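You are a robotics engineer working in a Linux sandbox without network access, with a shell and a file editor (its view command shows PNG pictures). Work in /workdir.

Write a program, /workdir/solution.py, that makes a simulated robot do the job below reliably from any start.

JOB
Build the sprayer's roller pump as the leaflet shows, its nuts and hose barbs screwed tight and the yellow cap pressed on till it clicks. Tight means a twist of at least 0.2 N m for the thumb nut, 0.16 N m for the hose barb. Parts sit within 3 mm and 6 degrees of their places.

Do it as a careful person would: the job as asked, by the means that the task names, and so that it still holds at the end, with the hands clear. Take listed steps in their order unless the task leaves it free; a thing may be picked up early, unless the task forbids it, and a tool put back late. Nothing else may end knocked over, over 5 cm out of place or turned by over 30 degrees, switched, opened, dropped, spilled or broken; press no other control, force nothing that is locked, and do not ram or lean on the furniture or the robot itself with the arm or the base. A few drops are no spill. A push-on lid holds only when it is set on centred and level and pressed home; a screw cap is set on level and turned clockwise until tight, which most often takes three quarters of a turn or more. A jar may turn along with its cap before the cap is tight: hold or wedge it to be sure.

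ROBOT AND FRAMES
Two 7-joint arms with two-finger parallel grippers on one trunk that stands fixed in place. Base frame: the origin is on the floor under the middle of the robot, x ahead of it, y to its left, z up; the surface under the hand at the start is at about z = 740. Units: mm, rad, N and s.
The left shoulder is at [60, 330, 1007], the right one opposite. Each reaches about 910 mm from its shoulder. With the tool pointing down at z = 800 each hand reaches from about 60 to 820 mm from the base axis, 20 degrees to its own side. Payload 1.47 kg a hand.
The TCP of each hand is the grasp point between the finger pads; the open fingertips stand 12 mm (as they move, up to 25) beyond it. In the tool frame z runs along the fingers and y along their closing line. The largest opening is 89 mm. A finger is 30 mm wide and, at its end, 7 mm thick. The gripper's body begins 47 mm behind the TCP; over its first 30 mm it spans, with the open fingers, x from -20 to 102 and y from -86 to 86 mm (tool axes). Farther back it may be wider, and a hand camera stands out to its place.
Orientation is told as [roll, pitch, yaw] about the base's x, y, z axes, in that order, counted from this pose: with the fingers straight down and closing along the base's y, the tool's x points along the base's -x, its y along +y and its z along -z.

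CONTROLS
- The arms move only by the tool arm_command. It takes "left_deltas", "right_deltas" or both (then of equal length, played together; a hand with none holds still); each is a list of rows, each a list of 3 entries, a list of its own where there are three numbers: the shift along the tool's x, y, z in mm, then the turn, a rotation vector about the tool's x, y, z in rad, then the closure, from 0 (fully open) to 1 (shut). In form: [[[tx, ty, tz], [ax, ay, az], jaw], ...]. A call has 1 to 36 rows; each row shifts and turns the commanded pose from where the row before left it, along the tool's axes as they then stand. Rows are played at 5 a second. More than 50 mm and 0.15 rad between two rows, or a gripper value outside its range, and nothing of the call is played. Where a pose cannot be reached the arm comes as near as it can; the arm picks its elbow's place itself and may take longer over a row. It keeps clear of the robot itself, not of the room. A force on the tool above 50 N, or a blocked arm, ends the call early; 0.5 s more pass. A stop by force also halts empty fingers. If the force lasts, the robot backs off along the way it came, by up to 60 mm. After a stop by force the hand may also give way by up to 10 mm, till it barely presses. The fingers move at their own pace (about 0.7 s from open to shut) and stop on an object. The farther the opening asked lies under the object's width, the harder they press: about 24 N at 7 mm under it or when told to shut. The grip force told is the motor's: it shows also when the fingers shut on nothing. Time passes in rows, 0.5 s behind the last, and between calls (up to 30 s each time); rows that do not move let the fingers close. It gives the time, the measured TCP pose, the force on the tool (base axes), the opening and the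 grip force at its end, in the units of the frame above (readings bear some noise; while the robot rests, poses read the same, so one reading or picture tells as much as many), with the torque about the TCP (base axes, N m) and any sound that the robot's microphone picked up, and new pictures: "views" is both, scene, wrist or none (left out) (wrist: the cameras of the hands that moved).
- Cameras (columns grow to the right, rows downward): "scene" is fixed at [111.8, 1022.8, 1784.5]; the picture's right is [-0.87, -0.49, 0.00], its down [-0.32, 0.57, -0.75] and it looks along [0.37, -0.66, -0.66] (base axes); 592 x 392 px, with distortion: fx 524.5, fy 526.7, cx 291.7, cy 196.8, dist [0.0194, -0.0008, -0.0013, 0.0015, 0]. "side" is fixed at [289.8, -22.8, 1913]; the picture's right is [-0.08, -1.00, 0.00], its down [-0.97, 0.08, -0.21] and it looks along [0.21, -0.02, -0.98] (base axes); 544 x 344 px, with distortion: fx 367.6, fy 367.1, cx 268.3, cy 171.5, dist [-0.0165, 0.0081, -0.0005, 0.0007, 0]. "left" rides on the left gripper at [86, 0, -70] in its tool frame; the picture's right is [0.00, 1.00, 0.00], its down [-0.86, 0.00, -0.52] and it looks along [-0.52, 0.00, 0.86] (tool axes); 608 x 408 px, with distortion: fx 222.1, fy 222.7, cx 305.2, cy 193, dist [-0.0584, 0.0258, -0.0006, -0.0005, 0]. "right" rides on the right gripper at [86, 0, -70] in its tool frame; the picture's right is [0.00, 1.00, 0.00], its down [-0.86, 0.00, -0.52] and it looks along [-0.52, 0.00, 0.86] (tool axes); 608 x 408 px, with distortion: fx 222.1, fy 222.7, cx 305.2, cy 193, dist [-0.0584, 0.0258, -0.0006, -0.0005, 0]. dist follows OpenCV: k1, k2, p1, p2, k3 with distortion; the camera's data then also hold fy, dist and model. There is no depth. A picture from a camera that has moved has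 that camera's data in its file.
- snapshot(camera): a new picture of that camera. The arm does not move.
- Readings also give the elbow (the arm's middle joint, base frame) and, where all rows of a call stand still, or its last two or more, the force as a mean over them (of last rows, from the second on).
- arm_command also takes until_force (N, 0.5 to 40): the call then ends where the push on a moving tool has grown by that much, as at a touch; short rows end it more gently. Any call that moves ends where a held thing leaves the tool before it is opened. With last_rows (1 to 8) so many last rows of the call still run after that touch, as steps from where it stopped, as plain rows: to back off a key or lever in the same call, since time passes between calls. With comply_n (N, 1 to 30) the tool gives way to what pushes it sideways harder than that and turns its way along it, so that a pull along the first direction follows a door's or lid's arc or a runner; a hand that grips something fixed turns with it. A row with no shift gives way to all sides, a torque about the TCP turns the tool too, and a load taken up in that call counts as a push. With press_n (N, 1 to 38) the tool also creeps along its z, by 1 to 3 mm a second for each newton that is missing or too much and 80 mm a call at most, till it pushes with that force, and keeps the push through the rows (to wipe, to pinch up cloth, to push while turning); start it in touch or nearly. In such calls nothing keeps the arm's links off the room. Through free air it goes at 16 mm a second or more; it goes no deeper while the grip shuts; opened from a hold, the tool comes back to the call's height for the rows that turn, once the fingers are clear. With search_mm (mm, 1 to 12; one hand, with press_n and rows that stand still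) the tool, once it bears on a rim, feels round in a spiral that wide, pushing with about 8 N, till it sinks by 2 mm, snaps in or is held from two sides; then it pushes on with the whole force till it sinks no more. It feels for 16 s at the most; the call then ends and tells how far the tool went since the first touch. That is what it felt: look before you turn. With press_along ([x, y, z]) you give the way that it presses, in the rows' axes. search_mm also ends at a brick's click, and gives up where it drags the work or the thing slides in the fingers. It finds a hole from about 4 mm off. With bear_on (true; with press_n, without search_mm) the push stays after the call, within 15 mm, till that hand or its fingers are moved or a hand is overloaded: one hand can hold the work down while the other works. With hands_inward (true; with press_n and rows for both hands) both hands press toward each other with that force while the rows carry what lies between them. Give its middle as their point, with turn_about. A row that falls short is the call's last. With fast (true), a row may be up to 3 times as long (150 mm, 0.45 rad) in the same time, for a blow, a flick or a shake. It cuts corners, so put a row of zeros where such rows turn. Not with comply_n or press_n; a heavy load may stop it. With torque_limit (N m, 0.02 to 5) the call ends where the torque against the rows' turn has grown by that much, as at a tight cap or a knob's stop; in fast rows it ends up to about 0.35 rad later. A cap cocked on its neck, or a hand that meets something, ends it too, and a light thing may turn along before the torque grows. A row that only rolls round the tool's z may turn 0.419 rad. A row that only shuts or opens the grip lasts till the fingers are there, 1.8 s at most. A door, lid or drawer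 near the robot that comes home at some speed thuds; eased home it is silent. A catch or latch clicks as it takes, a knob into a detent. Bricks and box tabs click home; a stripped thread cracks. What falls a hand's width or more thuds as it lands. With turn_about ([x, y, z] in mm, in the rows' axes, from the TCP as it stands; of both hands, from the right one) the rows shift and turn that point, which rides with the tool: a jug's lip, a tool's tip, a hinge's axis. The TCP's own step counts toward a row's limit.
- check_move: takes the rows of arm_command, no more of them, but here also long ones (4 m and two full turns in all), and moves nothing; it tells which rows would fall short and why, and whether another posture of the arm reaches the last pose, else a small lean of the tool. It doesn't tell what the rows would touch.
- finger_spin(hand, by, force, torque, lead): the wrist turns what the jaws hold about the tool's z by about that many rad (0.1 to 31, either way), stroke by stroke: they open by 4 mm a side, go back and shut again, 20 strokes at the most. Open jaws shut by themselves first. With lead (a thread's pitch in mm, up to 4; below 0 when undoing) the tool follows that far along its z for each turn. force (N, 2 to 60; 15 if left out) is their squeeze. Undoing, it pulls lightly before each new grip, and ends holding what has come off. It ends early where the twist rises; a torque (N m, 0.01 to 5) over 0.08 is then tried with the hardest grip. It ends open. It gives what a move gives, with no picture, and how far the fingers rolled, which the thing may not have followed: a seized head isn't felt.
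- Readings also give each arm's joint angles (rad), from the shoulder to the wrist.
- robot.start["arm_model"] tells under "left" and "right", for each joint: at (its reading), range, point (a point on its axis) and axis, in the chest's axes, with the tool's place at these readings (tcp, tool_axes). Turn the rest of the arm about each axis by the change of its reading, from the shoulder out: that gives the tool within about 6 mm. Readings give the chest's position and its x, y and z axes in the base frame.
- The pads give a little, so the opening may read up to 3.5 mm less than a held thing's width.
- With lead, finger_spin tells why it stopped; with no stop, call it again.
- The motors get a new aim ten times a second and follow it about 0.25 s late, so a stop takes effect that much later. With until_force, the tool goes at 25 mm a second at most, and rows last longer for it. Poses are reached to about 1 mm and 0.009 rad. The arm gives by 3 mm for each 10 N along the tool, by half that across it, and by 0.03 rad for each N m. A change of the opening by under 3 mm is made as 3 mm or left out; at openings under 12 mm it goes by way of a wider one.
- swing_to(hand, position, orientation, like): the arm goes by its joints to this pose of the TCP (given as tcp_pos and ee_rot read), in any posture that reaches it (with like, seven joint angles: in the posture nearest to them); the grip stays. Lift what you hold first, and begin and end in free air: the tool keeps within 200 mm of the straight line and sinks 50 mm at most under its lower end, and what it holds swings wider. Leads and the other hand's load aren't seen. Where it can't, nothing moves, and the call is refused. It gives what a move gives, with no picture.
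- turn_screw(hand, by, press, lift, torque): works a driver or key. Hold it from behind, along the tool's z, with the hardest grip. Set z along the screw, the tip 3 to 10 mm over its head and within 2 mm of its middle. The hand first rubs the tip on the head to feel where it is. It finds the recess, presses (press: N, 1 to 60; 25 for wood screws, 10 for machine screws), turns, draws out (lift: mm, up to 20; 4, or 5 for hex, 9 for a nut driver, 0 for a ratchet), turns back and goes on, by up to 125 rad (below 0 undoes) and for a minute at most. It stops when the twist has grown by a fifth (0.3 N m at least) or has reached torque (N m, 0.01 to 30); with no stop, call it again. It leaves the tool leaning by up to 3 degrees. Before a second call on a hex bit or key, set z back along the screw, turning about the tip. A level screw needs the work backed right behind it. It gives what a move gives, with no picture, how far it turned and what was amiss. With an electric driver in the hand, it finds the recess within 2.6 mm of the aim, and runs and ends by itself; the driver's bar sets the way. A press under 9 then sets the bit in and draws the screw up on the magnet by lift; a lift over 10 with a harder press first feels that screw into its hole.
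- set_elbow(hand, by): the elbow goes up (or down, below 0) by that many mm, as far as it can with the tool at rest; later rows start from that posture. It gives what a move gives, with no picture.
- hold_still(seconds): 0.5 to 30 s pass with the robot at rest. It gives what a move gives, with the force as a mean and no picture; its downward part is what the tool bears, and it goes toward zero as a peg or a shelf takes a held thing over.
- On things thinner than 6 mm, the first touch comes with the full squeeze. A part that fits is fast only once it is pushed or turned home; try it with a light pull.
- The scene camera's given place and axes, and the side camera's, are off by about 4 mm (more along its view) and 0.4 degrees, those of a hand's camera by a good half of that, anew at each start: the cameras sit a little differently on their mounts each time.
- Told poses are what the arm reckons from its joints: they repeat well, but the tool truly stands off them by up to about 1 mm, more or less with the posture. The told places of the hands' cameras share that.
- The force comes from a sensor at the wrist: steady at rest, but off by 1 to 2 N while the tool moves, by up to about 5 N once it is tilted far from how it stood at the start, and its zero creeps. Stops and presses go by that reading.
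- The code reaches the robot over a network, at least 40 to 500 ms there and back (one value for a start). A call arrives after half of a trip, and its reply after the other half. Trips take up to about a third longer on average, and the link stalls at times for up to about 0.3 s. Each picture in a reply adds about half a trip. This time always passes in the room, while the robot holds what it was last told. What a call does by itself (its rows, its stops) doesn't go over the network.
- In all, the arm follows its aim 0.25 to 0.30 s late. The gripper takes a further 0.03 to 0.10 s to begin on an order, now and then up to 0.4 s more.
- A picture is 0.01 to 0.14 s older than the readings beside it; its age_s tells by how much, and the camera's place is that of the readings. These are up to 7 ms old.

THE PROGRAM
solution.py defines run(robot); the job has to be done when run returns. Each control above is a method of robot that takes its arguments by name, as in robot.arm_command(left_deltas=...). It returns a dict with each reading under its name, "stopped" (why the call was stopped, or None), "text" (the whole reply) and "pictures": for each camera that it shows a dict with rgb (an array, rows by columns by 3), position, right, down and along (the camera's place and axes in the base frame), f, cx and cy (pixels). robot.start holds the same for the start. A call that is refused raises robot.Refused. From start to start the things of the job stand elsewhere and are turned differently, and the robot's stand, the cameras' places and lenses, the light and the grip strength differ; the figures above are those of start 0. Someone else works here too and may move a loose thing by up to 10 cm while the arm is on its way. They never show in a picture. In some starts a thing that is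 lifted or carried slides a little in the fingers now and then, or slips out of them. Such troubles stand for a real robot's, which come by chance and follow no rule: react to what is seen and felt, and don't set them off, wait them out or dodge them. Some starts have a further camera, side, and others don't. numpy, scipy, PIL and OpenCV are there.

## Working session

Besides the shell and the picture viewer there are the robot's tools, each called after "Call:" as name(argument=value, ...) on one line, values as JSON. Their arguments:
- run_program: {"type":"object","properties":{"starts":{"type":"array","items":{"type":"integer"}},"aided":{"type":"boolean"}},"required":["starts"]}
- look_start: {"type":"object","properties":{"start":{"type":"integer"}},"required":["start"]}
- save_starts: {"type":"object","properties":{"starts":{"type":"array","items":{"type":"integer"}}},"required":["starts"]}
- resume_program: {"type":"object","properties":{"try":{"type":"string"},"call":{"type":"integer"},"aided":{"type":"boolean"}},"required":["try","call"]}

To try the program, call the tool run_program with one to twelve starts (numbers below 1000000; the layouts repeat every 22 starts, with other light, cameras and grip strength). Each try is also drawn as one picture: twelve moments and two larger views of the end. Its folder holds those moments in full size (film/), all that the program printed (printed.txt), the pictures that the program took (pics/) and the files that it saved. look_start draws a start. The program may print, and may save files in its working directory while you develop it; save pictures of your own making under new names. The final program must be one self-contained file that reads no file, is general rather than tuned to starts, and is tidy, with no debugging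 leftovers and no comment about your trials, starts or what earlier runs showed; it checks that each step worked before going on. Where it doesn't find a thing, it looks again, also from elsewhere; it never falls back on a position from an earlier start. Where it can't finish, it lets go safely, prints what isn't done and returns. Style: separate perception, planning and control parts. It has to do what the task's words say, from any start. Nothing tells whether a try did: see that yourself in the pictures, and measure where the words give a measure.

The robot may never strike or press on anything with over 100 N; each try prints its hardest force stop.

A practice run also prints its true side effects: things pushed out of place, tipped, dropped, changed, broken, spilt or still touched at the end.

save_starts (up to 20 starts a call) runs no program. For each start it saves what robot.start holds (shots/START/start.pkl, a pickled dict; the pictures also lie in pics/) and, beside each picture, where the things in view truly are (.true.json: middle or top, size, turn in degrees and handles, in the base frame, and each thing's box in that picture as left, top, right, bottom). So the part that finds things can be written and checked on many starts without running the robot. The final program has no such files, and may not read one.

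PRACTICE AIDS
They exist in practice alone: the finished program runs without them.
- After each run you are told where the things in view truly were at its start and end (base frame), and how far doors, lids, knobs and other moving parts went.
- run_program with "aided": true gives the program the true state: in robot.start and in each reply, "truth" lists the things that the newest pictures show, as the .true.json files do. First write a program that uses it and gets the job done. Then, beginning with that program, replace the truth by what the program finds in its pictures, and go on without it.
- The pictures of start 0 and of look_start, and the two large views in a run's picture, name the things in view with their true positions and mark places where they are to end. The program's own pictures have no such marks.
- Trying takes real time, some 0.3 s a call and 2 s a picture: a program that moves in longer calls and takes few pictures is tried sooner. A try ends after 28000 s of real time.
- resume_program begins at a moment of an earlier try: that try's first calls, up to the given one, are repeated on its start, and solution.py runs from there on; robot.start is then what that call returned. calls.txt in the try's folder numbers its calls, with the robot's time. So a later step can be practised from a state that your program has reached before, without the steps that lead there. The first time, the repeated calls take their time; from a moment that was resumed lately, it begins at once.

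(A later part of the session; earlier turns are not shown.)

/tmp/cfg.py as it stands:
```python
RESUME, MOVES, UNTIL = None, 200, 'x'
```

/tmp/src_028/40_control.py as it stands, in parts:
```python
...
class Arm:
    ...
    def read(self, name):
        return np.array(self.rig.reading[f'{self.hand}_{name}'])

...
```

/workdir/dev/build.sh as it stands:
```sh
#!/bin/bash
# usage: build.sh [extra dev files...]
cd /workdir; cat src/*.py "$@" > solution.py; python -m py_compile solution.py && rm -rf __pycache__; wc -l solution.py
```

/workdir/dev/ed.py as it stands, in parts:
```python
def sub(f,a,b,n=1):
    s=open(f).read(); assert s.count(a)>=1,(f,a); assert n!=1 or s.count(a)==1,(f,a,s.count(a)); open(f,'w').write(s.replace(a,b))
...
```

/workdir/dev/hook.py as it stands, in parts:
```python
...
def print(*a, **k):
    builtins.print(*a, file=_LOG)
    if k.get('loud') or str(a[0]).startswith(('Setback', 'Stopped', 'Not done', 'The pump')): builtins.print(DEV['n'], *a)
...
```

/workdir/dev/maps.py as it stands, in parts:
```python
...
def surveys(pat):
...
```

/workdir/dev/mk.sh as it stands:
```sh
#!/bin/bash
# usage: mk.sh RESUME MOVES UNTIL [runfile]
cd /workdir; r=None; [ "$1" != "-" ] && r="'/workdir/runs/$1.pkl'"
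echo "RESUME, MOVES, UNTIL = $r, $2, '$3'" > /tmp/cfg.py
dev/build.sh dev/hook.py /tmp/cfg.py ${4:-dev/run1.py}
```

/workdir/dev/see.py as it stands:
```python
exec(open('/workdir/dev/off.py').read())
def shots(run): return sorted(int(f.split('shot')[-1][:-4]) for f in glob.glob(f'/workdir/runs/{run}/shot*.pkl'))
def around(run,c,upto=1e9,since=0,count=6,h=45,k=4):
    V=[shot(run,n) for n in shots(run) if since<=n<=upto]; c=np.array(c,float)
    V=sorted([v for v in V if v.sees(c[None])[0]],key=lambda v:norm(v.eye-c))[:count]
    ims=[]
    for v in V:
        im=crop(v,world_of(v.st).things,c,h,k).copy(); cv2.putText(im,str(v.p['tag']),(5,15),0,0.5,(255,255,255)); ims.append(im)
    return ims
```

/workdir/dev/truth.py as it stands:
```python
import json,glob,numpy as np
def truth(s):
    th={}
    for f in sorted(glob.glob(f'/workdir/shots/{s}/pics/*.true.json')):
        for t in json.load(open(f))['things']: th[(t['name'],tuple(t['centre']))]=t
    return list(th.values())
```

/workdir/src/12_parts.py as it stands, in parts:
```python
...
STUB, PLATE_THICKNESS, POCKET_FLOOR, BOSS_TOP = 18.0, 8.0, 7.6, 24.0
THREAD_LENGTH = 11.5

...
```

```bash
cd /workdir && cat src/50_job*; cat dev/maps.py dev/hook.py dev/run1.py
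```

```text
# ======================================================================================================================
# The job
# ======================================================================================================================

SURVEY = ((-220, 100), (-220, 380), (-50, 380), (110, 350), (110, 90), (-50, 130))
SURVEY_TURNS = (0.0, 0.7, -0.7)
PUSH = 8.0
MOVES_PER_PART = 16


def find_pump(rig):
    """Finds the pump body in the first pictures, or else from other places high over the bench."""
    views = [arm.view(rig.robot.start) for arm in rig.arms.values()]
    lookouts = itertools.product((0.0, 0.8, -0.8), rig.arms.values())
    while not (found := [thing for score, thing in detect([PUMP], views, []) if score > DOUBTFUL]):
        facing, arm = next(lookouts, (None, None))
        if not arm:
            raise Setback('the pump body is not to be found')
        arm.swing(tool_pose([450, SIDES[arm.hand] * 250, 1080], facing, 0.5))
        views.append(arm.look())
    return found[0]


class Builder:
    """Builds the pump seat by seat, and looks and plans anew after each move."""

    def __init__(self, rig, pump):
        self.rig, self.world = rig, World(pump)
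        self.planner = Planner(self.world, {hand: arm.kinematics for hand, arm in rig.arms.items()})
        self.hands = Hands(rig, self.world, self.planner)
        self.open_seats = list(SEATS)
        self.surveys, self.map_stale, self.rollers_settled = 0, True, False

    def look_from(self, poses):
        views = []
        for pose in poses:
            self.hands.travel(pose)
            if self.hands.arm.opening < WIDEST:
                self.hands.arm.open_to(WIDEST)
            views.append(self.hands.arm.look())
        return views

    def look_at_pump(self):
        """Close views of the pump from four sides."""
        base = self.world.pump.pose[:3, 3]
        bearing = azimuth(base - self.hands.arm.kinematics.shoulder)
        return self.look_from(tool_pose(base + 160 * Z, bearing + (quarter + 2.5) * np.pi / 2) for quarter in range(4))

    def look_round(self, arm):
        """Views of the arm's half of the bench, from other sides each time, and of the pump.

        The first views of the pump also tell how the camera sits on its mount.
        """
        pump, side = self.world.pump, SIDES[arm.hand]
        facing = side * SURVEY_TURNS[self.surveys % len(SURVEY_TURNS)]
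        wide = self.look_from(tool_pose(pump.pose[:3, 3] + [x, side * y, 220], facing, 0.4) for x, y in SURVEY)
        close = self.look_at_pump()
        if not self.surveys:
            self.world.calibrate(close)
            for view in wide:
                view.remount()
        return wide + close

    def survey(self):
        """Maps the bench anew. Where parts are lacking, it takes a closer look at what might be one of them."""
        world, hands = self.world, self.hands
        order = sorted(self.rig.arms, key=lambda hand: hand != hands.arm.hand, reverse=not self.surveys)
        views = [view for hand in order for view in self.look_round(hands.use(hand))]
        world.map_bench(views)
        self.surveys += 1
        kind = self.open_seats[0].kind
        for thing in [thing for thing in world.doubtful if thing.kind is kind][:3]:
            if world.lacking(kind):
                arm = hands.use(min(order, key=lambda hand: norm(thing.middle - self.planner.arms[hand].shoulder)))
                hands.travel(self.planner.lookout(arm.hand, thing))
                views.append(arm.look())
                world.add_found([kind], views, world.loose)
        for seat in [seat for seat in self.open_seats if seat.kind is kind and seat.rim]:
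            if world.lacking(kind) and self.shows_in_seat(seat, views) > 0.65:
                self.mark_seated(seat, seat.pose(world))
        self.map_stale = False

    def shows_in_seat(self, seat, views):
        """From 0 if the views show the seat empty to 1 if they show the part sunk into it."""
        thing = Thing(seat.kind, seat.pose(self.world))
        close = best_views(apply(thing.pose, (seat.kind.height + 2) * Z), views, [self.world.rotor], 3) or views
        return self.world.end_face_share(thing, close)

    def mark_seated(self, seat, pose):
        self.world.seated.append(Thing(seat.kind, pose))
        self.open_seats.remove(seat)

    def advance(self):
        """Makes one move toward filling the next seats."""
        world, kind = self.world, self.open_seats[0].kind
        things = [thing for thing in world.loose if thing.kind is kind]
        if kind is PLATE and not self.rollers_settled:
            self.settle_rollers()
            return
        if not things or self.map_stale:
            self.survey()
            return
        plan = self.planner.plan(things, [seat for seat in self.open_seats if seat.kind is kind], self.hands.arm.hand)
        if not plan:
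            raise Setback(f'there is no way to fetch the {kind.name}')
        spin = azimuth(plan.goal[:3, 0]) - azimuth(world.pump.pose[:3, 0])
        try:
            if not self.hands.pick(plan):
                return
            if plan.seat:
                self.insert(plan.seat, spin)
            else:
                self.hands.set_down(plan.release)
        except Setback:
            self.planner.shun(plan)
            raise

    def insert(self, seat, spin):
        """Brings the held part into its seat, turned by spin against the pump, and makes it fast."""
        hands, world = self.hands, self.world
        arm, hold = hands.arm, hands.hold

        def tool_at(height):
            return hold.tool_for(shifted(turned(seat.pose(world), Z * spin), (height - seat.height) * Z))

        def short():
            return arm.tool[2, 3] - tool_at(seat.release)[2, 3]

        hands.travel(tool_at(seat.entry + 45))
        for height in (8, 3):
            view = arm.look()
            hands.check_hold(view)
            if world.locate_pump([view], [hold.follow(arm.tool)]) < 0.25:
                raise Setback('the pump does not show where it should')
            arm.move(tool_at(seat.entry + height))
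        arm.press(short(), PUSH)
        for coax in (arm.feel_round, arm.wiggle):
            if short() > 2.5:
                coax(PUSH)
                arm.press(short(), PUSH)
        hands.check_grip()
        if short() > 2.5:
            raise Setback(f'the {seat.kind.name} does not go in')
        if seat.kind in THREADS:
            self.screw_in(seat, tool_at(seat.height)[2, 3])
        hands.let_go(3.5)
        self.press_home(seat, turned(seat.pose(world), Z * spin))

    def screw_in(self, seat, bottom):
        """Turns the held part stroke by stroke until it is tight; the tool is at the bottom height by then."""
        arm, thread = self.hands.arm, THREADS[seat.kind]
        place = np.append(seat.pose(self.world)[:2, 3], arm.tool[2, 3])
        strokes = int((place[2] - bottom + 3) * 2 * np.pi / thread.lead / WRIST_END / 1.8) + 4
        for stroke in range(strokes):
            room_before = arm.wrist_room(1)
            step = 0.41 if place[2] - bottom > 2 + thread.lead else 0.16
            stopped = arm.roll(room_before, step, thread.lead * (stroke > 0), torque_limit=0.1)['stopped']
            place[2] = max(bottom, place[2] - (room_before - arm.wrist_room(1)) * thread.lead / (2 * np.pi))
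            zero = self.grip_anew(place, 1)
            if stopped and self.tighten(thread, zero):
                if place[2] - bottom < 3.5:
                    return
                break
        for _ in range(stroke + 2):
            self.grip_anew(place, -1)
            arm.roll(-arm.wrist_room(-1), lead=thread.lead)
            place[2] = arm.tool[2, 3]
        raise Setback(f'the {seat.kind.name} does not screw in as it should')

    def grip_anew(self, place, way):
        """Lets go, winds the wrist back for a stroke one way, and grips again. Returns the twist read when open."""
        arm, width = self.hands.arm, self.hands.hold.width
        arm.open_to(width + 7)
        arm.move(upright(arm.aim, place))
        arm.roll(-way * arm.wrist_room(-way))
        zero = arm.twist
        arm.grip(width)
        self.hands.check_grip()
        return zero

    def tighten(self, thread, zero):
        """Turns on in small steps until the twist is well over what is asked. Returns whether it got tight."""
        arm, most = self.hands.arm, 0.0
        for _ in range(14):
            arm.roll(0.06)
            most = max(most, arm.twist - zero)
            if most > thread.tight + 0.05:
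                break
        return most > thread.tight + 0.01

    def press_home(self, seat, pose):
        """Checks a part that was let go in its seat: by sight if it sinks in, and by pressing on its top."""
        arm, world = self.hands.arm, self.world
        arm.rise(world.pump.pose[2, 3] + seat.top + 30 - arm.tip_height)
        view = arm.look()
        if seat.rim and self.shows_in_seat(seat, [view]) < 0.35:
            raise Setback(f'the {seat.kind.name} does not show in its seat')
        arm.open_to(19 if seat.kind in (PLATE, SEAL, BEARING) else 0)
        level = world.pump.pose[2, 3] + seat.top
        arm.move(upright(arm.aim, np.append(pose[:2, 3], level + fingertip(arm.width) + 10)))
        arm.press(12, PUSH)
        clicked = seat.kind is not CAP or (arm.tip_height > level - 3 and self.press_till_click())
        excess = arm.tip_height - level
        arm.rise(30)
        if excess < -3:
            raise Setback(f'the {seat.kind.name} is not in its seat')
        if excess > 2.5 or not clicked:
            world.loose.append(Thing(seat.kind, shifted(pose, excess * Z)))
            raise Setback(f'the {seat.kind.name} is not home')
        self.mark_seated(seat, pose)
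        if seat.kind in (ROTOR, PLATE):
            world.locate_pump([view])

    def press_till_click(self):
        """Presses ever harder on what the fingers bear on, and eases off. Returns whether it clicked."""
        arm = self.hands.arm

        def clicked():
            return any(word in sound for sound in self.rig.sounds for word in ('snap', 'click'))

        for force in (18, 28, 38):
            if not clicked():
                arm.press(0, force)
        for _ in range(3):
            if not clicked():
                arm.head_for(shifted(arm.aim, -2.5 * Z), 2.5)
        arm.press(0, 2)
        return clicked()

    def settle_rollers(self):
        """Checks the rollers before the plate covers them, and walks those back that bounced outward in their slots."""
        world, hands = self.world, self.hands
        for _ in range(4):
            views = self.look_at_pump()
            world.locate_rollers(views)
            for seat in [seat for seat in SEATS if seat.kind is ROLLER and self.shows_in_seat(seat, views) < 0.35]:
                place = seat.pose(world)[:3, 3]
                world.seated.remove(min(world.seated, key=lambda thing: norm(thing.pose[:3, 3] - place)))
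                self.open_seats.insert(0, seat)
                raise Setback('a slot is empty')
            inward = {thing: (world.rotor.middle - thing.middle) * [1, 1, 0] for thing in world.seated}
            strays = [thing for thing in inward if norm(inward[thing]) > SLOT_RADIUS + 2.4]
            if not strays:
                break
            for roller in strays:
                hand, tool = self.planner.roller_push(roller)
                arm = hands.use(hand)
                hands.travel(shifted(tool, 65 * Z))
                arm.open_to(0)
                arm.move(shifted(tool, 4 * Z))
                arm.wring(3 * unit(inward[roller]), 10)
                arm.rise(65)
        self.rollers_settled = True

    def build(self):
        """Works on until every seat is filled, or until many moves in a row have filled none."""
        moves, left = 0, len(self.open_seats)
        while self.open_seats and moves < MOVES_PER_PART:
            self.rig.sounds.clear()
            try:
                self.advance()
            except Setback as setback:
                print(f'Setback: {setback}.')
                self.recover()
            moves, left = (moves + 1 if left == len(self.open_seats) else 0), len(self.open_seats)

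    def recover(self):
        self.map_stale = True
        for _ in range(4):
            try:
                self.hands.withdraw()
                return
            except Setback as setback:
                print(f'Setback: {setback}.')
        raise Setback('the hand cannot be got clear')


def run(robot):
    rig, open_seats = Rig(robot), SEATS
    try:
        builder = Builder(rig, find_pump(rig))
        open_seats = builder.open_seats
        try:
            builder.build()
        finally:
            builder.hands.stand_clear()
    except Setback as setback:
        print(f'Stopped: {setback}.')
    if open_seats:
        print('Not done:', ', '.join(f'{seat.kind.name} {seat.index + 1}' for seat in open_seats))
    else:
        print('The pump is built.')
exec(open('/workdir/dev/see.py').read())
import re,os
def surveys(pat):
    out=[]
    for d in sorted(sum([glob.glob(f'/workdir/runs/{p}') for p in pat.split(',')],[])):
        run=os.path.basename(d); a=None; m=False
        for l in open(d+'/log.txt'):
            if l.startswith('== state'):
                n=int(l.split()[2])
                if m and n-a>30: out.append((run,a,n))
                a=n; m=False
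            elif '# map' in l: m=True
    return out
def load_survey(run,a,b):
    st=pickle.load(open(f'/workdir/runs/{run}/state{b}.pkl','rb')); V=[]; T={}; cams={}
    for n in [n for n in shots(run) if a<n<=b][:20]:
        p=pickle.load(open(f'/workdir/runs/{run}/shot{n}.pkl','rb')); p['rgb']=cv2.imdecode(p['png'],1); h=p['cam']
        if h not in cams: cams[h]=c=Camera(p,np.eye(4)); _,_,c.mount,c.gain=st['arms'][h]
        v=View(p,cams[h],tool_of(p['read'],h),p['read'][h+'_width']); v.rgb=np.clip(v.image,0,255).astype(np.uint8); v.p=p; v.st=st; v.hand=h; V.append(v)
        for t in p['truth'] or []:
            for k in [k for k in T if k[0]==t['name'] and norm(np.subtract(k[1],t['centre']))<4]: del T[k]
            T[(t['name'],tuple(t['centre']))]=t
    w=world_of(st); w.fixtures,w.loose=[],[]
    return V,w,[t for t in T.values() if t['name'] in NAMES]
def check(key):
    global detect
    V,w,T=load_survey(*key); SC=[]; _d=detect
    def detect(*a,**k):
        r=_d(*a,**k); SC.extend(r); return r
    t0=time.process_time(); w.map_bench(V); dt=time.process_time()-t0; detect=_d; out=[]; errs=[]
    for t in T:
        k=NAMES[t['name']]; c=np.array(t['centre'])
        if any(x.kind is k and norm(x.middle-c)<8 for x in w.seated): continue
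        m=min([x for x in w.loose if x.kind is k],key=lambda x:norm(x.middle-c),default=None); e=norm(m.middle-c) if m else 99
        errs.append(min(e,5))
        if e>3.2 or abs(np.degrees(tilt_of(m.pose))-t['tilt'])%(180 if k.two_ended else 999)%168>12: out.append(f"{k.name} true {c} {t['tilt']} got {fmt(m) if e<40 else None}")
    return ' '.join(map(str,[key[0][1:],key[1],'%.0fs e%.1f'%(dt,np.mean(errs or [0])),{k.name:w.lacking(k) for k in PARTS+(ROLLER_RACK,ROTOR_BLOCK,TENT) if w.lacking(k)} or '',[fmt(t,sc) for sc,t in SC if t in w.things and sc<1.15] or '',
        ('unused',[fmt(t,sc) for sc,t in SC if t not in w.things and sc>0.9]) if any(t not in w.things and sc>0.9 for sc,t in SC) else '',out or '']))
if __name__=='__main__':
    from multiprocessing import Pool
    cv2.setNumThreads(1)
    keys=surveys(sys.argv[1]); keys=eval(sys.argv[2]) if len(sys.argv)>2 else keys
    with Pool(2) as p:
        for r in p.imap(check,keys): print(r,flush=True)

import pickle, time, traceback, os, builtins
_LOG = open('log.txt', 'w', buffering=1)
def print(*a, **k):
    builtins.print(*a, file=_LOG)
    if k.get('loud') or str(a[0]).startswith(('Setback', 'Stopped', 'Not done', 'The pump')): builtins.print(DEV['n'], *a)
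np.set_printoptions(precision=2, suppress=True, linewidth=200)
KINDS = {k.name: k for k in PARTS + (PUMP, ROLLER_RACK, ROTOR_BLOCK, TENT)}
NAMES = {'slotted rotor': ROTOR, 'pump roller': ROLLER, 'end plate': PLATE, 'shaft seal': SEAL, 'pump bearing': BEARING, 'thumb nut': NUT, 'hose barb': BARB, 'shaft cap': CAP}
DEV = dict(n=0, truth=[], cpu=time.process_time(), b=None)
def fmt(t):
    return (f"{t.kind.name[:9]}({t.pose[0,3]:.1f},{t.pose[1,3]:.1f},{t.pose[2,3]:.1f}" + (f" tilt {np.degrees(tilt_of(t.pose)):.0f}" if tilt_of(t.pose) > .1
            else f" y{np.degrees(wrap(azimuth(t.pose[:3,0]),t.kind.period)):.1f}" if t.kind.period else '') + ")")
def true_of(thing):
    c = [t for t in DEV['truth'] if NAMES.get(t['name']) is thing.kind]
    return min(c, key=lambda t: norm(thing.middle - t['centre']), default=None)
def note(tag, thing, *more):
    t = true_of(thing)
    print('   #', tag, fmt(thing), *[f'{m:.2f}' if isinstance(m, float) else m for m in more],
          *(['err', thing.middle - t['centre'], 'tilt', t['tilt'], 'yaw', t['yaw']] if t else []))
def pack(ts): return [(t.kind.name, t.pose, t.kind.shape.solids[0].plan if t.kind.name == 'clutter' else None) for t in ts]
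def state(b):
    w = b.world; h = b.hands.hold
    return dict(n=DEV['n'], start={k: v for k, v in b.rig.reading.items() if k not in ('pictures', 'truth')}, pump=w.pump.pose, top=w.bench.top.plan if w.bench else None,
        fixtures=pack(w.fixtures), loose=pack(w.loose), seated=pack(w.seated), seats=[SEATS.index(s) for s in b.open_seats], hand=b.hands.arm.hand,
        surveys=b.surveys, stale=b.map_stale, settled=b.rollers_settled, hold=h and (h.thing.kind.name, h.in_tool, h.width), shunned=b.planner.shunned,
        arms={h: (a.aim, a.opening, a.camera.mount, a.camera.gain) for h, a in b.rig.arms.items()})
_call = Rig.call
def call(self, control, **a):
    DEV['n'] += 1; cpu = time.process_time() - DEV['cpu']
    try: r = _call(self, control, **a)
    except Setback as e: print(DEV['n'], 'REFUSED', e, a); raise
    if 'truth' in r and r.get('pictures'):
        for t in r['truth']:
            old = DEV.setdefault('all', [])
            if DEV['n'] > 60 and not any(o['name'] == t['name'] and norm(np.subtract(o['centre'], t['centre'])) < 5 for o in old) and not (DEV['b'] and DEV['b'].hands.hold and NAMES[t['name']] is DEV['b'].hands.hold.thing.kind and norm(DEV['b'].hands.arm.tool[:3, 3] - t['centre']) < 70):
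                if not (DEV['b'] and any(norm(k.middle - t['centre']) < 8 for k in DEV['b'].world.things)): print('   # TRUE NEW', DEV['n'], t['name'], t['centre'], t['tilt'])
            old.append(t) if not any(o['name'] == t['name'] and norm(np.subtract(o['centre'], t['centre'])) < 5 for o in old) else None
        DEV['truth'] = r['truth']
    h = a.get('hand') or a.get('camera') or ('left' if 'left_deltas' in a else 'right'); arm = self.arms[h]
    if control == 'snapshot':
        p = dict(r['pictures'][h]); p.update(tag=DEV['n'], cam=h, truth=r.get('truth'), read={k: v for k, v in self.reading.items() if k not in ('pictures', 'text', 'truth', 'arm_model')})
        p['st'] = DEV['b'] and state(DEV['b']); p['png'] = cv2.imencode('.png', p.pop('rgb'))[1]
        pickle.dump(p, open(f"shot{DEV['n']}.pkl", 'wb'))
    else:
        opts = {k: v for k, v in a.items() if k not in ('hand', 'position', 'orientation', 'like') and 'deltas' not in k}
        extra = {k: (v.replace('the force on the tool changed by as much as was asked', 'touch').split('; the commanded')[0] if isinstance(v, str) else v) for k, v in r.items() if not k.startswith(('left_', 'right_', 'chest', 'left joints', 'right joints', 'stopped in')) and k not in ('text', 't', 'pictures', 'truth') and v}
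        print(DEV['n'], h[0], control[:5], len(a.get(h + '_deltas', [])) or '', opts or '', f"t{r['t']:.0f}", arm.read('tcp_pos'), 'F', arm.read('contact_force'), 'w', arm.width, 'g', arm.read('grasp_force'), 'tw %.2f' % arm.twist, extra or '', f'cpu{cpu:.1f}' if cpu > 1 else '')
    DEV['cpu'] = time.process_time()
    return r
Rig.call = call
def wrap_(cls, name, after):
    f = getattr(cls, name)
    def g(self, *a, **k):
        r = f(self, *a, **k); after(self, r, *a, **k); return r
    setattr(cls, name, g)
_advance = Builder.advance
def advance(b):
    DEV['b'] = b; pickle.dump(state(b), open(f"state{DEV['n']}.pkl", 'wb')); print('== state', DEV['n'], 'next', b.open_seats[0].kind.name, len(b.open_seats))
    if b.open_seats[0].kind.name == UNTIL or DEV.setdefault('moves', 0) >= MOVES: raise KeyboardInterrupt
    DEV['moves'] += 1
    _advance(b)
Builder.advance = advance
wrap_(World, 'map_bench', lambda w, r, v: print('   # map', [fmt(t) for t in w.things], 'lack', {k.name: w.lacking(k) for k in PARTS if w.lacking(k)}))
wrap_(World, 'locate_pump', lambda w, r, *a: note('pump', w.pump, r, *[fmt(t) for t in w.seated if t.kind in (ROTOR, PLATE)]))
wrap_(Planner, 'plan', lambda P, r, *a: r and print('   # plan', r.hand, fmt(r.thing), 'lean %.0f face %.0f open %.0f/%.0f cost %.1f' % (np.degrees(np.arcsin(r.grasp.tool[2, 0])), np.degrees(azimuth(r.grasp.tool[:3, 0])), r.grasp.opening, r.grasp.width, r.cost), '->', r.seat.index if r.seat else r.release[:3, 3]))
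def confirm(w, thing, views, _f=World.confirm):
    t = Thing(thing.kind, thing.pose); sc = fit([t], resting_spread(t, 3.0), views, w.besides(thing)); note(f"A {DEV['n']}", t, float(sc), 'moved', t.middle - thing.middle)
    return _f(w, thing, views)
World.confirm = confirm
wrap_(World, 'end_face_share', lambda w, r, thing, views: note('top', thing, float(r)))
def check_hold(H, view, _f=Hands.check_hold):
    th = Thing(H.hold.thing.kind, view.tool @ H.hold.in_tool); R = view.tool[:3, :3]; t = true_of(th); out = []
    for pr in ((1, .2, .005), (3, 5, .1)):
        s, e = H.hold.seen(view, H.world.things, *pr); out += ['|', (s.middle - th.middle) @ R, np.degrees(turn_of(s.pose[:3, :3] @ th.pose[:3, :3].T) @ R).round(1), '%.2f' % e]
    print('   # held', DEV['n'], th.kind.name[:5], *out, *(['true', (t['centre'] - th.middle) @ R, 'tilt', t['tilt']] if t else []))
    return _f(H, view)
Hands.check_hold = check_hold
def _touch(arm, r, distance, force):
    b = DEV['b']
    if not b.hands.hold and force == PUSH: print('   # touch', b.open_seats[0].kind.name, '%.1f' % (arm.tip_height - b.world.pump.pose[2, 3] - b.open_seats[0].top))
wrap_(Arm, 'press', _touch)
def restore(robot, fn):
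    s = pickle.load(open(fn, 'rb')); DEV['n'] = s['n']
    for k, v in s['start'].items(): robot.start.setdefault(k, v)
    robot.start['pictures'] = {h: dict(position=Z, right=X, down=Y, along=Z) for h in ('left', 'right')}
    b = Builder(Rig(robot), Thing(PUMP, s['pump'])); w = b.world
    un = lambda ts: [Thing(KINDS[n] if pl is None else Kind('clutter', 1, Shape([Prism(pl, 0, 200)]), 'pale'), p) for n, p, pl in ts]
    w.bench = Bench.__new__(Bench); w.bench.top = Prism(s['top'], -1e4, 1e4)
    w.fixtures, w.loose, w.seated = un(s['fixtures']), un(s['loose']), un(s['seated'])
    b.open_seats = [SEATS[i] for i in s['seats']]; b.hands.arm = b.rig.arms[s['hand']]; b.surveys = s.get('surveys', 1); b.map_stale = s.get('stale', True); b.planner.shunned = s.get('shunned', []); b.rollers_settled = s.get('settled', False)
    for h, a in b.rig.arms.items(): a.aim, a.opening, a.camera.mount, a.camera.gain = s['arms'][h]
    return b
def _rollers(w, r, v):
    ro = [t for t in DEV['truth'] if t['name'] == 'slotted rotor']; f = lambda d: (int(round(np.degrees(azimuth(d)) / 45)) % 8, round(float(norm(d[:2])), 1))
    print('   # radii', [a for _, a in sorted(f(t.middle - w.rotor.middle) for t in w.seated if t.kind is ROLLER)], fmt(w.rotor),
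          *([ro[0]['yaw'], [a for _, a in sorted(f(np.array(t['centre']) - ro[0]['centre']) for t in DEV['truth'] if t['name'] == 'pump roller')]] if ro else []))
wrap_(World, 'locate_rollers', _rollers)
_run = run
def run(robot):
    try:
        if not RESUME: return _run(robot)
        b = restore(robot, RESUME); b.build(); b.hands.stand_clear(); print('The pump: seats left', len(b.open_seats))
    except KeyboardInterrupt: pass
    except Exception: print(traceback.format_exc(), loud=True)
```

```bash
cd /workdir && cat dev/see.py dev/off.py | head -80; export OMP_NUM_THREADS=1 OPENBLAS_NUM_THREADS=1; cp -r src /tmp/src_033; (python dev/maps.py "028*,025*,026*,027*" > /tmp/maps_a.txt 2>&1 &) ; sleep 5; python - <<'E'
__name__='x'
exec(open('/workdir/dev/maps.py').read())
print(len(surveys("028*,025*,026*,027*")), surveys("032*"))
E
```

```text
exec(open('/workdir/dev/off.py').read())
def shots(run): return sorted(int(f.split('shot')[-1][:-4]) for f in glob.glob(f'/workdir/runs/{run}/shot*.pkl'))
def around(run,c,upto=1e9,since=0,count=6,h=45,k=4):
    V=[shot(run,n) for n in shots(run) if since<=n<=upto]; c=np.array(c,float)
    V=sorted([v for v in V if v.sees(c[None])[0]],key=lambda v:norm(v.eye-c))[:count]
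    ims=[]
    for v in V:
        im=crop(v,world_of(v.st).things,c,h,k).copy(); cv2.putText(im,str(v.p['tag']),(5,15),0,0.5,(255,255,255)); ims.append(im)
    return ims
import sys,pickle,glob,time
sys.path.insert(0,'/workdir/dev')
for f in sorted(glob.glob('/workdir/src/*.py')): exec(compile(open(f).read(),f,'exec'))
from truth import truth
from PIL import Image
np.set_printoptions(precision=2,suppress=True,linewidth=160)
def tool_of(r,h): return frame(r[h+'_tcp_pos'],Rotation.from_euler('xyz',r[h+'_ee_rot']).as_matrix()@TOOL_DOWN)
def load(run):
    cams={}; V=[]
    for p in pickle.load(open(f'/workdir/runs/{run}/shots.pkl','rb')):
        if p['cam'] not in cams: cams[p['cam']]=Camera(p,tool_of(p['read'],p['cam']))
        v=View(p,cams[p['cam']],tool_of(p['read'],p['cam']),p['read'][p['cam']+'_width']); v.rgb=np.clip(v.image,0,255).astype(np.uint8); v.tag=p.get('tag'); v.hand=p['cam']; V.append(v)
    return V,cams
def draw(v,things,sc=2,label=True):
    im=cv2.resize(v.rgb,None,fx=sc,fy=sc,interpolation=cv2.INTER_CUBIC)
    for t in things:
        P,_=outline(t,v,things)
        if len(P):
            uv=v.project(P)
            for u in uv: cv2.circle(im,tuple(int(a) for a in (u+.5)*sc-.5),1 if sc>2 else 0,(0,255,255) if t.kind.colour!='pale' else (255,0,255),-1)
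            if label: cv2.putText(im,t.kind.name[:6],tuple(int(a) for a in uv.min(0)*sc),0,0.35,(255,255,255))
    return im
def sheet(ims,cols,out='/tmp/a.png'):
    ims=list(ims)
    while len(ims)%cols: ims.append(ims[0]*0)
    Image.fromarray(np.vstack([np.hstack(ims[i:i+cols]) for i in range(0,len(ims),cols)])).save(out)
PAL={'table':(0,90,0),'pale':(255,255,255),'yellow':(255,255,0),'dark':(60,60,200),'wood':(255,150,80),'brown':(120,60,0),'red':(255,0,0)}
def classes(v):
    im=np.zeros_like(v.rgb); im[v.clear]=(255,0,255)
    for k,c in PAL.items(): im[v.mask(k)]=c
    return im
STARTS=(0,3,5,6,8,10,14,15,19,21)
NAMES={'slotted rotor':ROTOR,'pump roller':ROLLER,'end plate':PLATE,'shaft seal':SEAL,'pump bearing':BEARING,'thumb nut':NUT,'hose barb':BARB,'shaft cap':CAP}
def true_things(s):
    out=[]
    for t in truth(s):
        k=NAMES[t['name']]; c=np.array(t['centre']); 
        th=Thing(k,frame(c-Z*k.height/2,turn(Z*np.radians(t['yaw'])+(Z*np.pi/4 if k is PLATE else 0)*0))); th.tilt=t['tilt']; th.c=c; out.append(th)
    return out
def fmt(t,sc=None): return f"{t.kind.name[:6]}{'' if sc is None else '[%.2f]'%sc}({t.pose[0,3]:.1f},{t.pose[1,3]:.1f},{t.pose[2,3]:.1f}"+(f" tilt {np.degrees(tilt_of(t.pose)):.0f}" if tilt_of(t.pose)>.1 else f" y{np.degrees(wrap(azimuth(t.pose[:3,0]),t.kind.period)):.1f}" if t.kind.period else '')+")"
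def crop(v,things,c,h=60,k=4):
    im=Image.fromarray(draw(v,things,k,False)); u=v.project(np.asarray(c,float))*k
    return np.array(im.crop((int(u[0])-h*k,int(u[1])-h*k,int(u[0])+h*k,int(u[1])+h*k)))
def shot(run,n,state=None):
    import os
    p=pickle.load(open(f'/workdir/runs/{run}/shot{n}.pkl','rb'))
    if 'png' in p: p['rgb']=cv2.imdecode(p['png'],1)
    ns=sorted(int(f.split('state')[-1][:-4]) for f in glob.glob(f'/workdir/runs/{run}/state*.pkl'))
    st=p.get('st') or pickle.load(open(f'/workdir/runs/{run}/state{state or max([k for k in ns if k<n] or ns[:1])}.pkl','rb'))
    h=p['cam']; c=Camera(p,np.eye(4)); _,_,c.mount,c.gain=st['arms'][h]
    v=View(p,c,tool_of(p['read'],h),p['read'][h+'_width']); v.rgb=np.clip(v.image,0,255).astype(np.uint8); v.p=p; v.st=st; v.hand=h
    return v
KINDS={k.name:k for k in PARTS+(PUMP,ROLLER_RACK,ROTOR_BLOCK,TENT)}
def world_of(s):
    w=World(Thing(PUMP,s['pump']))
    un=lambda ts:[Thing(KINDS[n] if pl is None else Kind('clutter',1,Shape([Prism(pl,0,200)]),'pale'),p) for n,p,pl in ts]
    w.bench=Bench.__new__(Bench); w.bench.top=s['top'] is not None and Prism(s['top'],-1e4,1e4); w.bench.patches=[]
    w.fixtures,w.loose,w.seated=un(s['fixtures']),un(s['loose']),un(s['seated']); return w
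86 [('032_start101', 0, 42), ('032_start101', 45, 87), ('032_start101', 226, 269), ('032_start101', 304, 347), ('032_start107', 0, 42), ('032_start107', 53, 95), ('032_start109', 0, 42), ('032_start109', 164, 207), ('032_start109', 256, 299), ('032_start118', 0, 42), ('032_start118', 163, 206), ('032_start118', 270, 317), ('032_start119', 0, 42), ('032_start119', 99, 142), ('032_start119', 176, 226), ('032_start136', 0, 42), ('032_start136', 97, 148), ('032_start136', 182, 224), ('032_start143', 0, 42), ('032_start143', 54, 96), ('032_start144', 0, 42), ('032_start144', 97, 147), ('032_start144', 180, 230), ('032_start146', 0, 43), ('032_start146', 76, 118), ('032_start148', 0, 42), ('032_start148', 98, 147), ('032_start148', 181, 232), ('032_start149', 0, 42), ('032_start149', 68, 110), ('032_start149', 126, 168), ('032_start149', 255, 298), ('032_start149', 333, 375), ('032_start150', 0, 42), ('032_start150', 75, 117)]
```

```bash
cd /workdir && python - <<'E'
exec(open('/workdir/dev/ed.py').read())
sub(S,"THREAD_LENGTH = 11.5","THREAD_LENGTH = 11.0")
sub(J,"if excess > 2.5 or not clicked:","if excess > 3 or not clicked:")
E
grep -n THREAD_LENGTH src/*; dev/mk.sh - 200 x; cat dev/sum.sh; cat dev/ed.py
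```

```text
src/12_parts.py:8:THREAD_LENGTH = 11.0
src/30_plan.py:78:    (BARB, PORT_TOP - THREAD_LENGTH, PORT_TOP, PORT_TOP - 5.5),
2261 solution.py
#!/bin/bash
# usage: sum.sh NNN
cd /workdir
for r in runs/$1_start*; do echo "== $r"; grep -n -E "Setback|Stopped|Not done|The pump|Traceback|Error|TRUE NEW|radii|stopped in.*force on the tool (is|was)|REFUSED" $r/log.txt | sed 's/  */ /g' | cut -c1-${2:-170}; done
def sub(f,a,b,n=1):
    s=open(f).read(); assert s.count(a)>=1,(f,a); assert n!=1 or s.count(a)==1,(f,a,s.count(a)); open(f,'w').write(s.replace(a,b))
def between(f,a,b,new):
    s=open(f).read(); assert s.count(a)==1,(f,a,s.count(a)); i=s.index(a); j=s.index(b,i+len(a)) if b else len(s); open(f,'w').write(s[:i]+new+s[j:])
R='/workdir/'
G,S,K,V,W,P,C,H,J=[R+'src/'+n+'.py' for n in '10_geom 12_parts 14_kinds 20_view 25_world 30_plan 40_control 45_hands 50_job'.split()]; D=R+'dev/hook.py'
```

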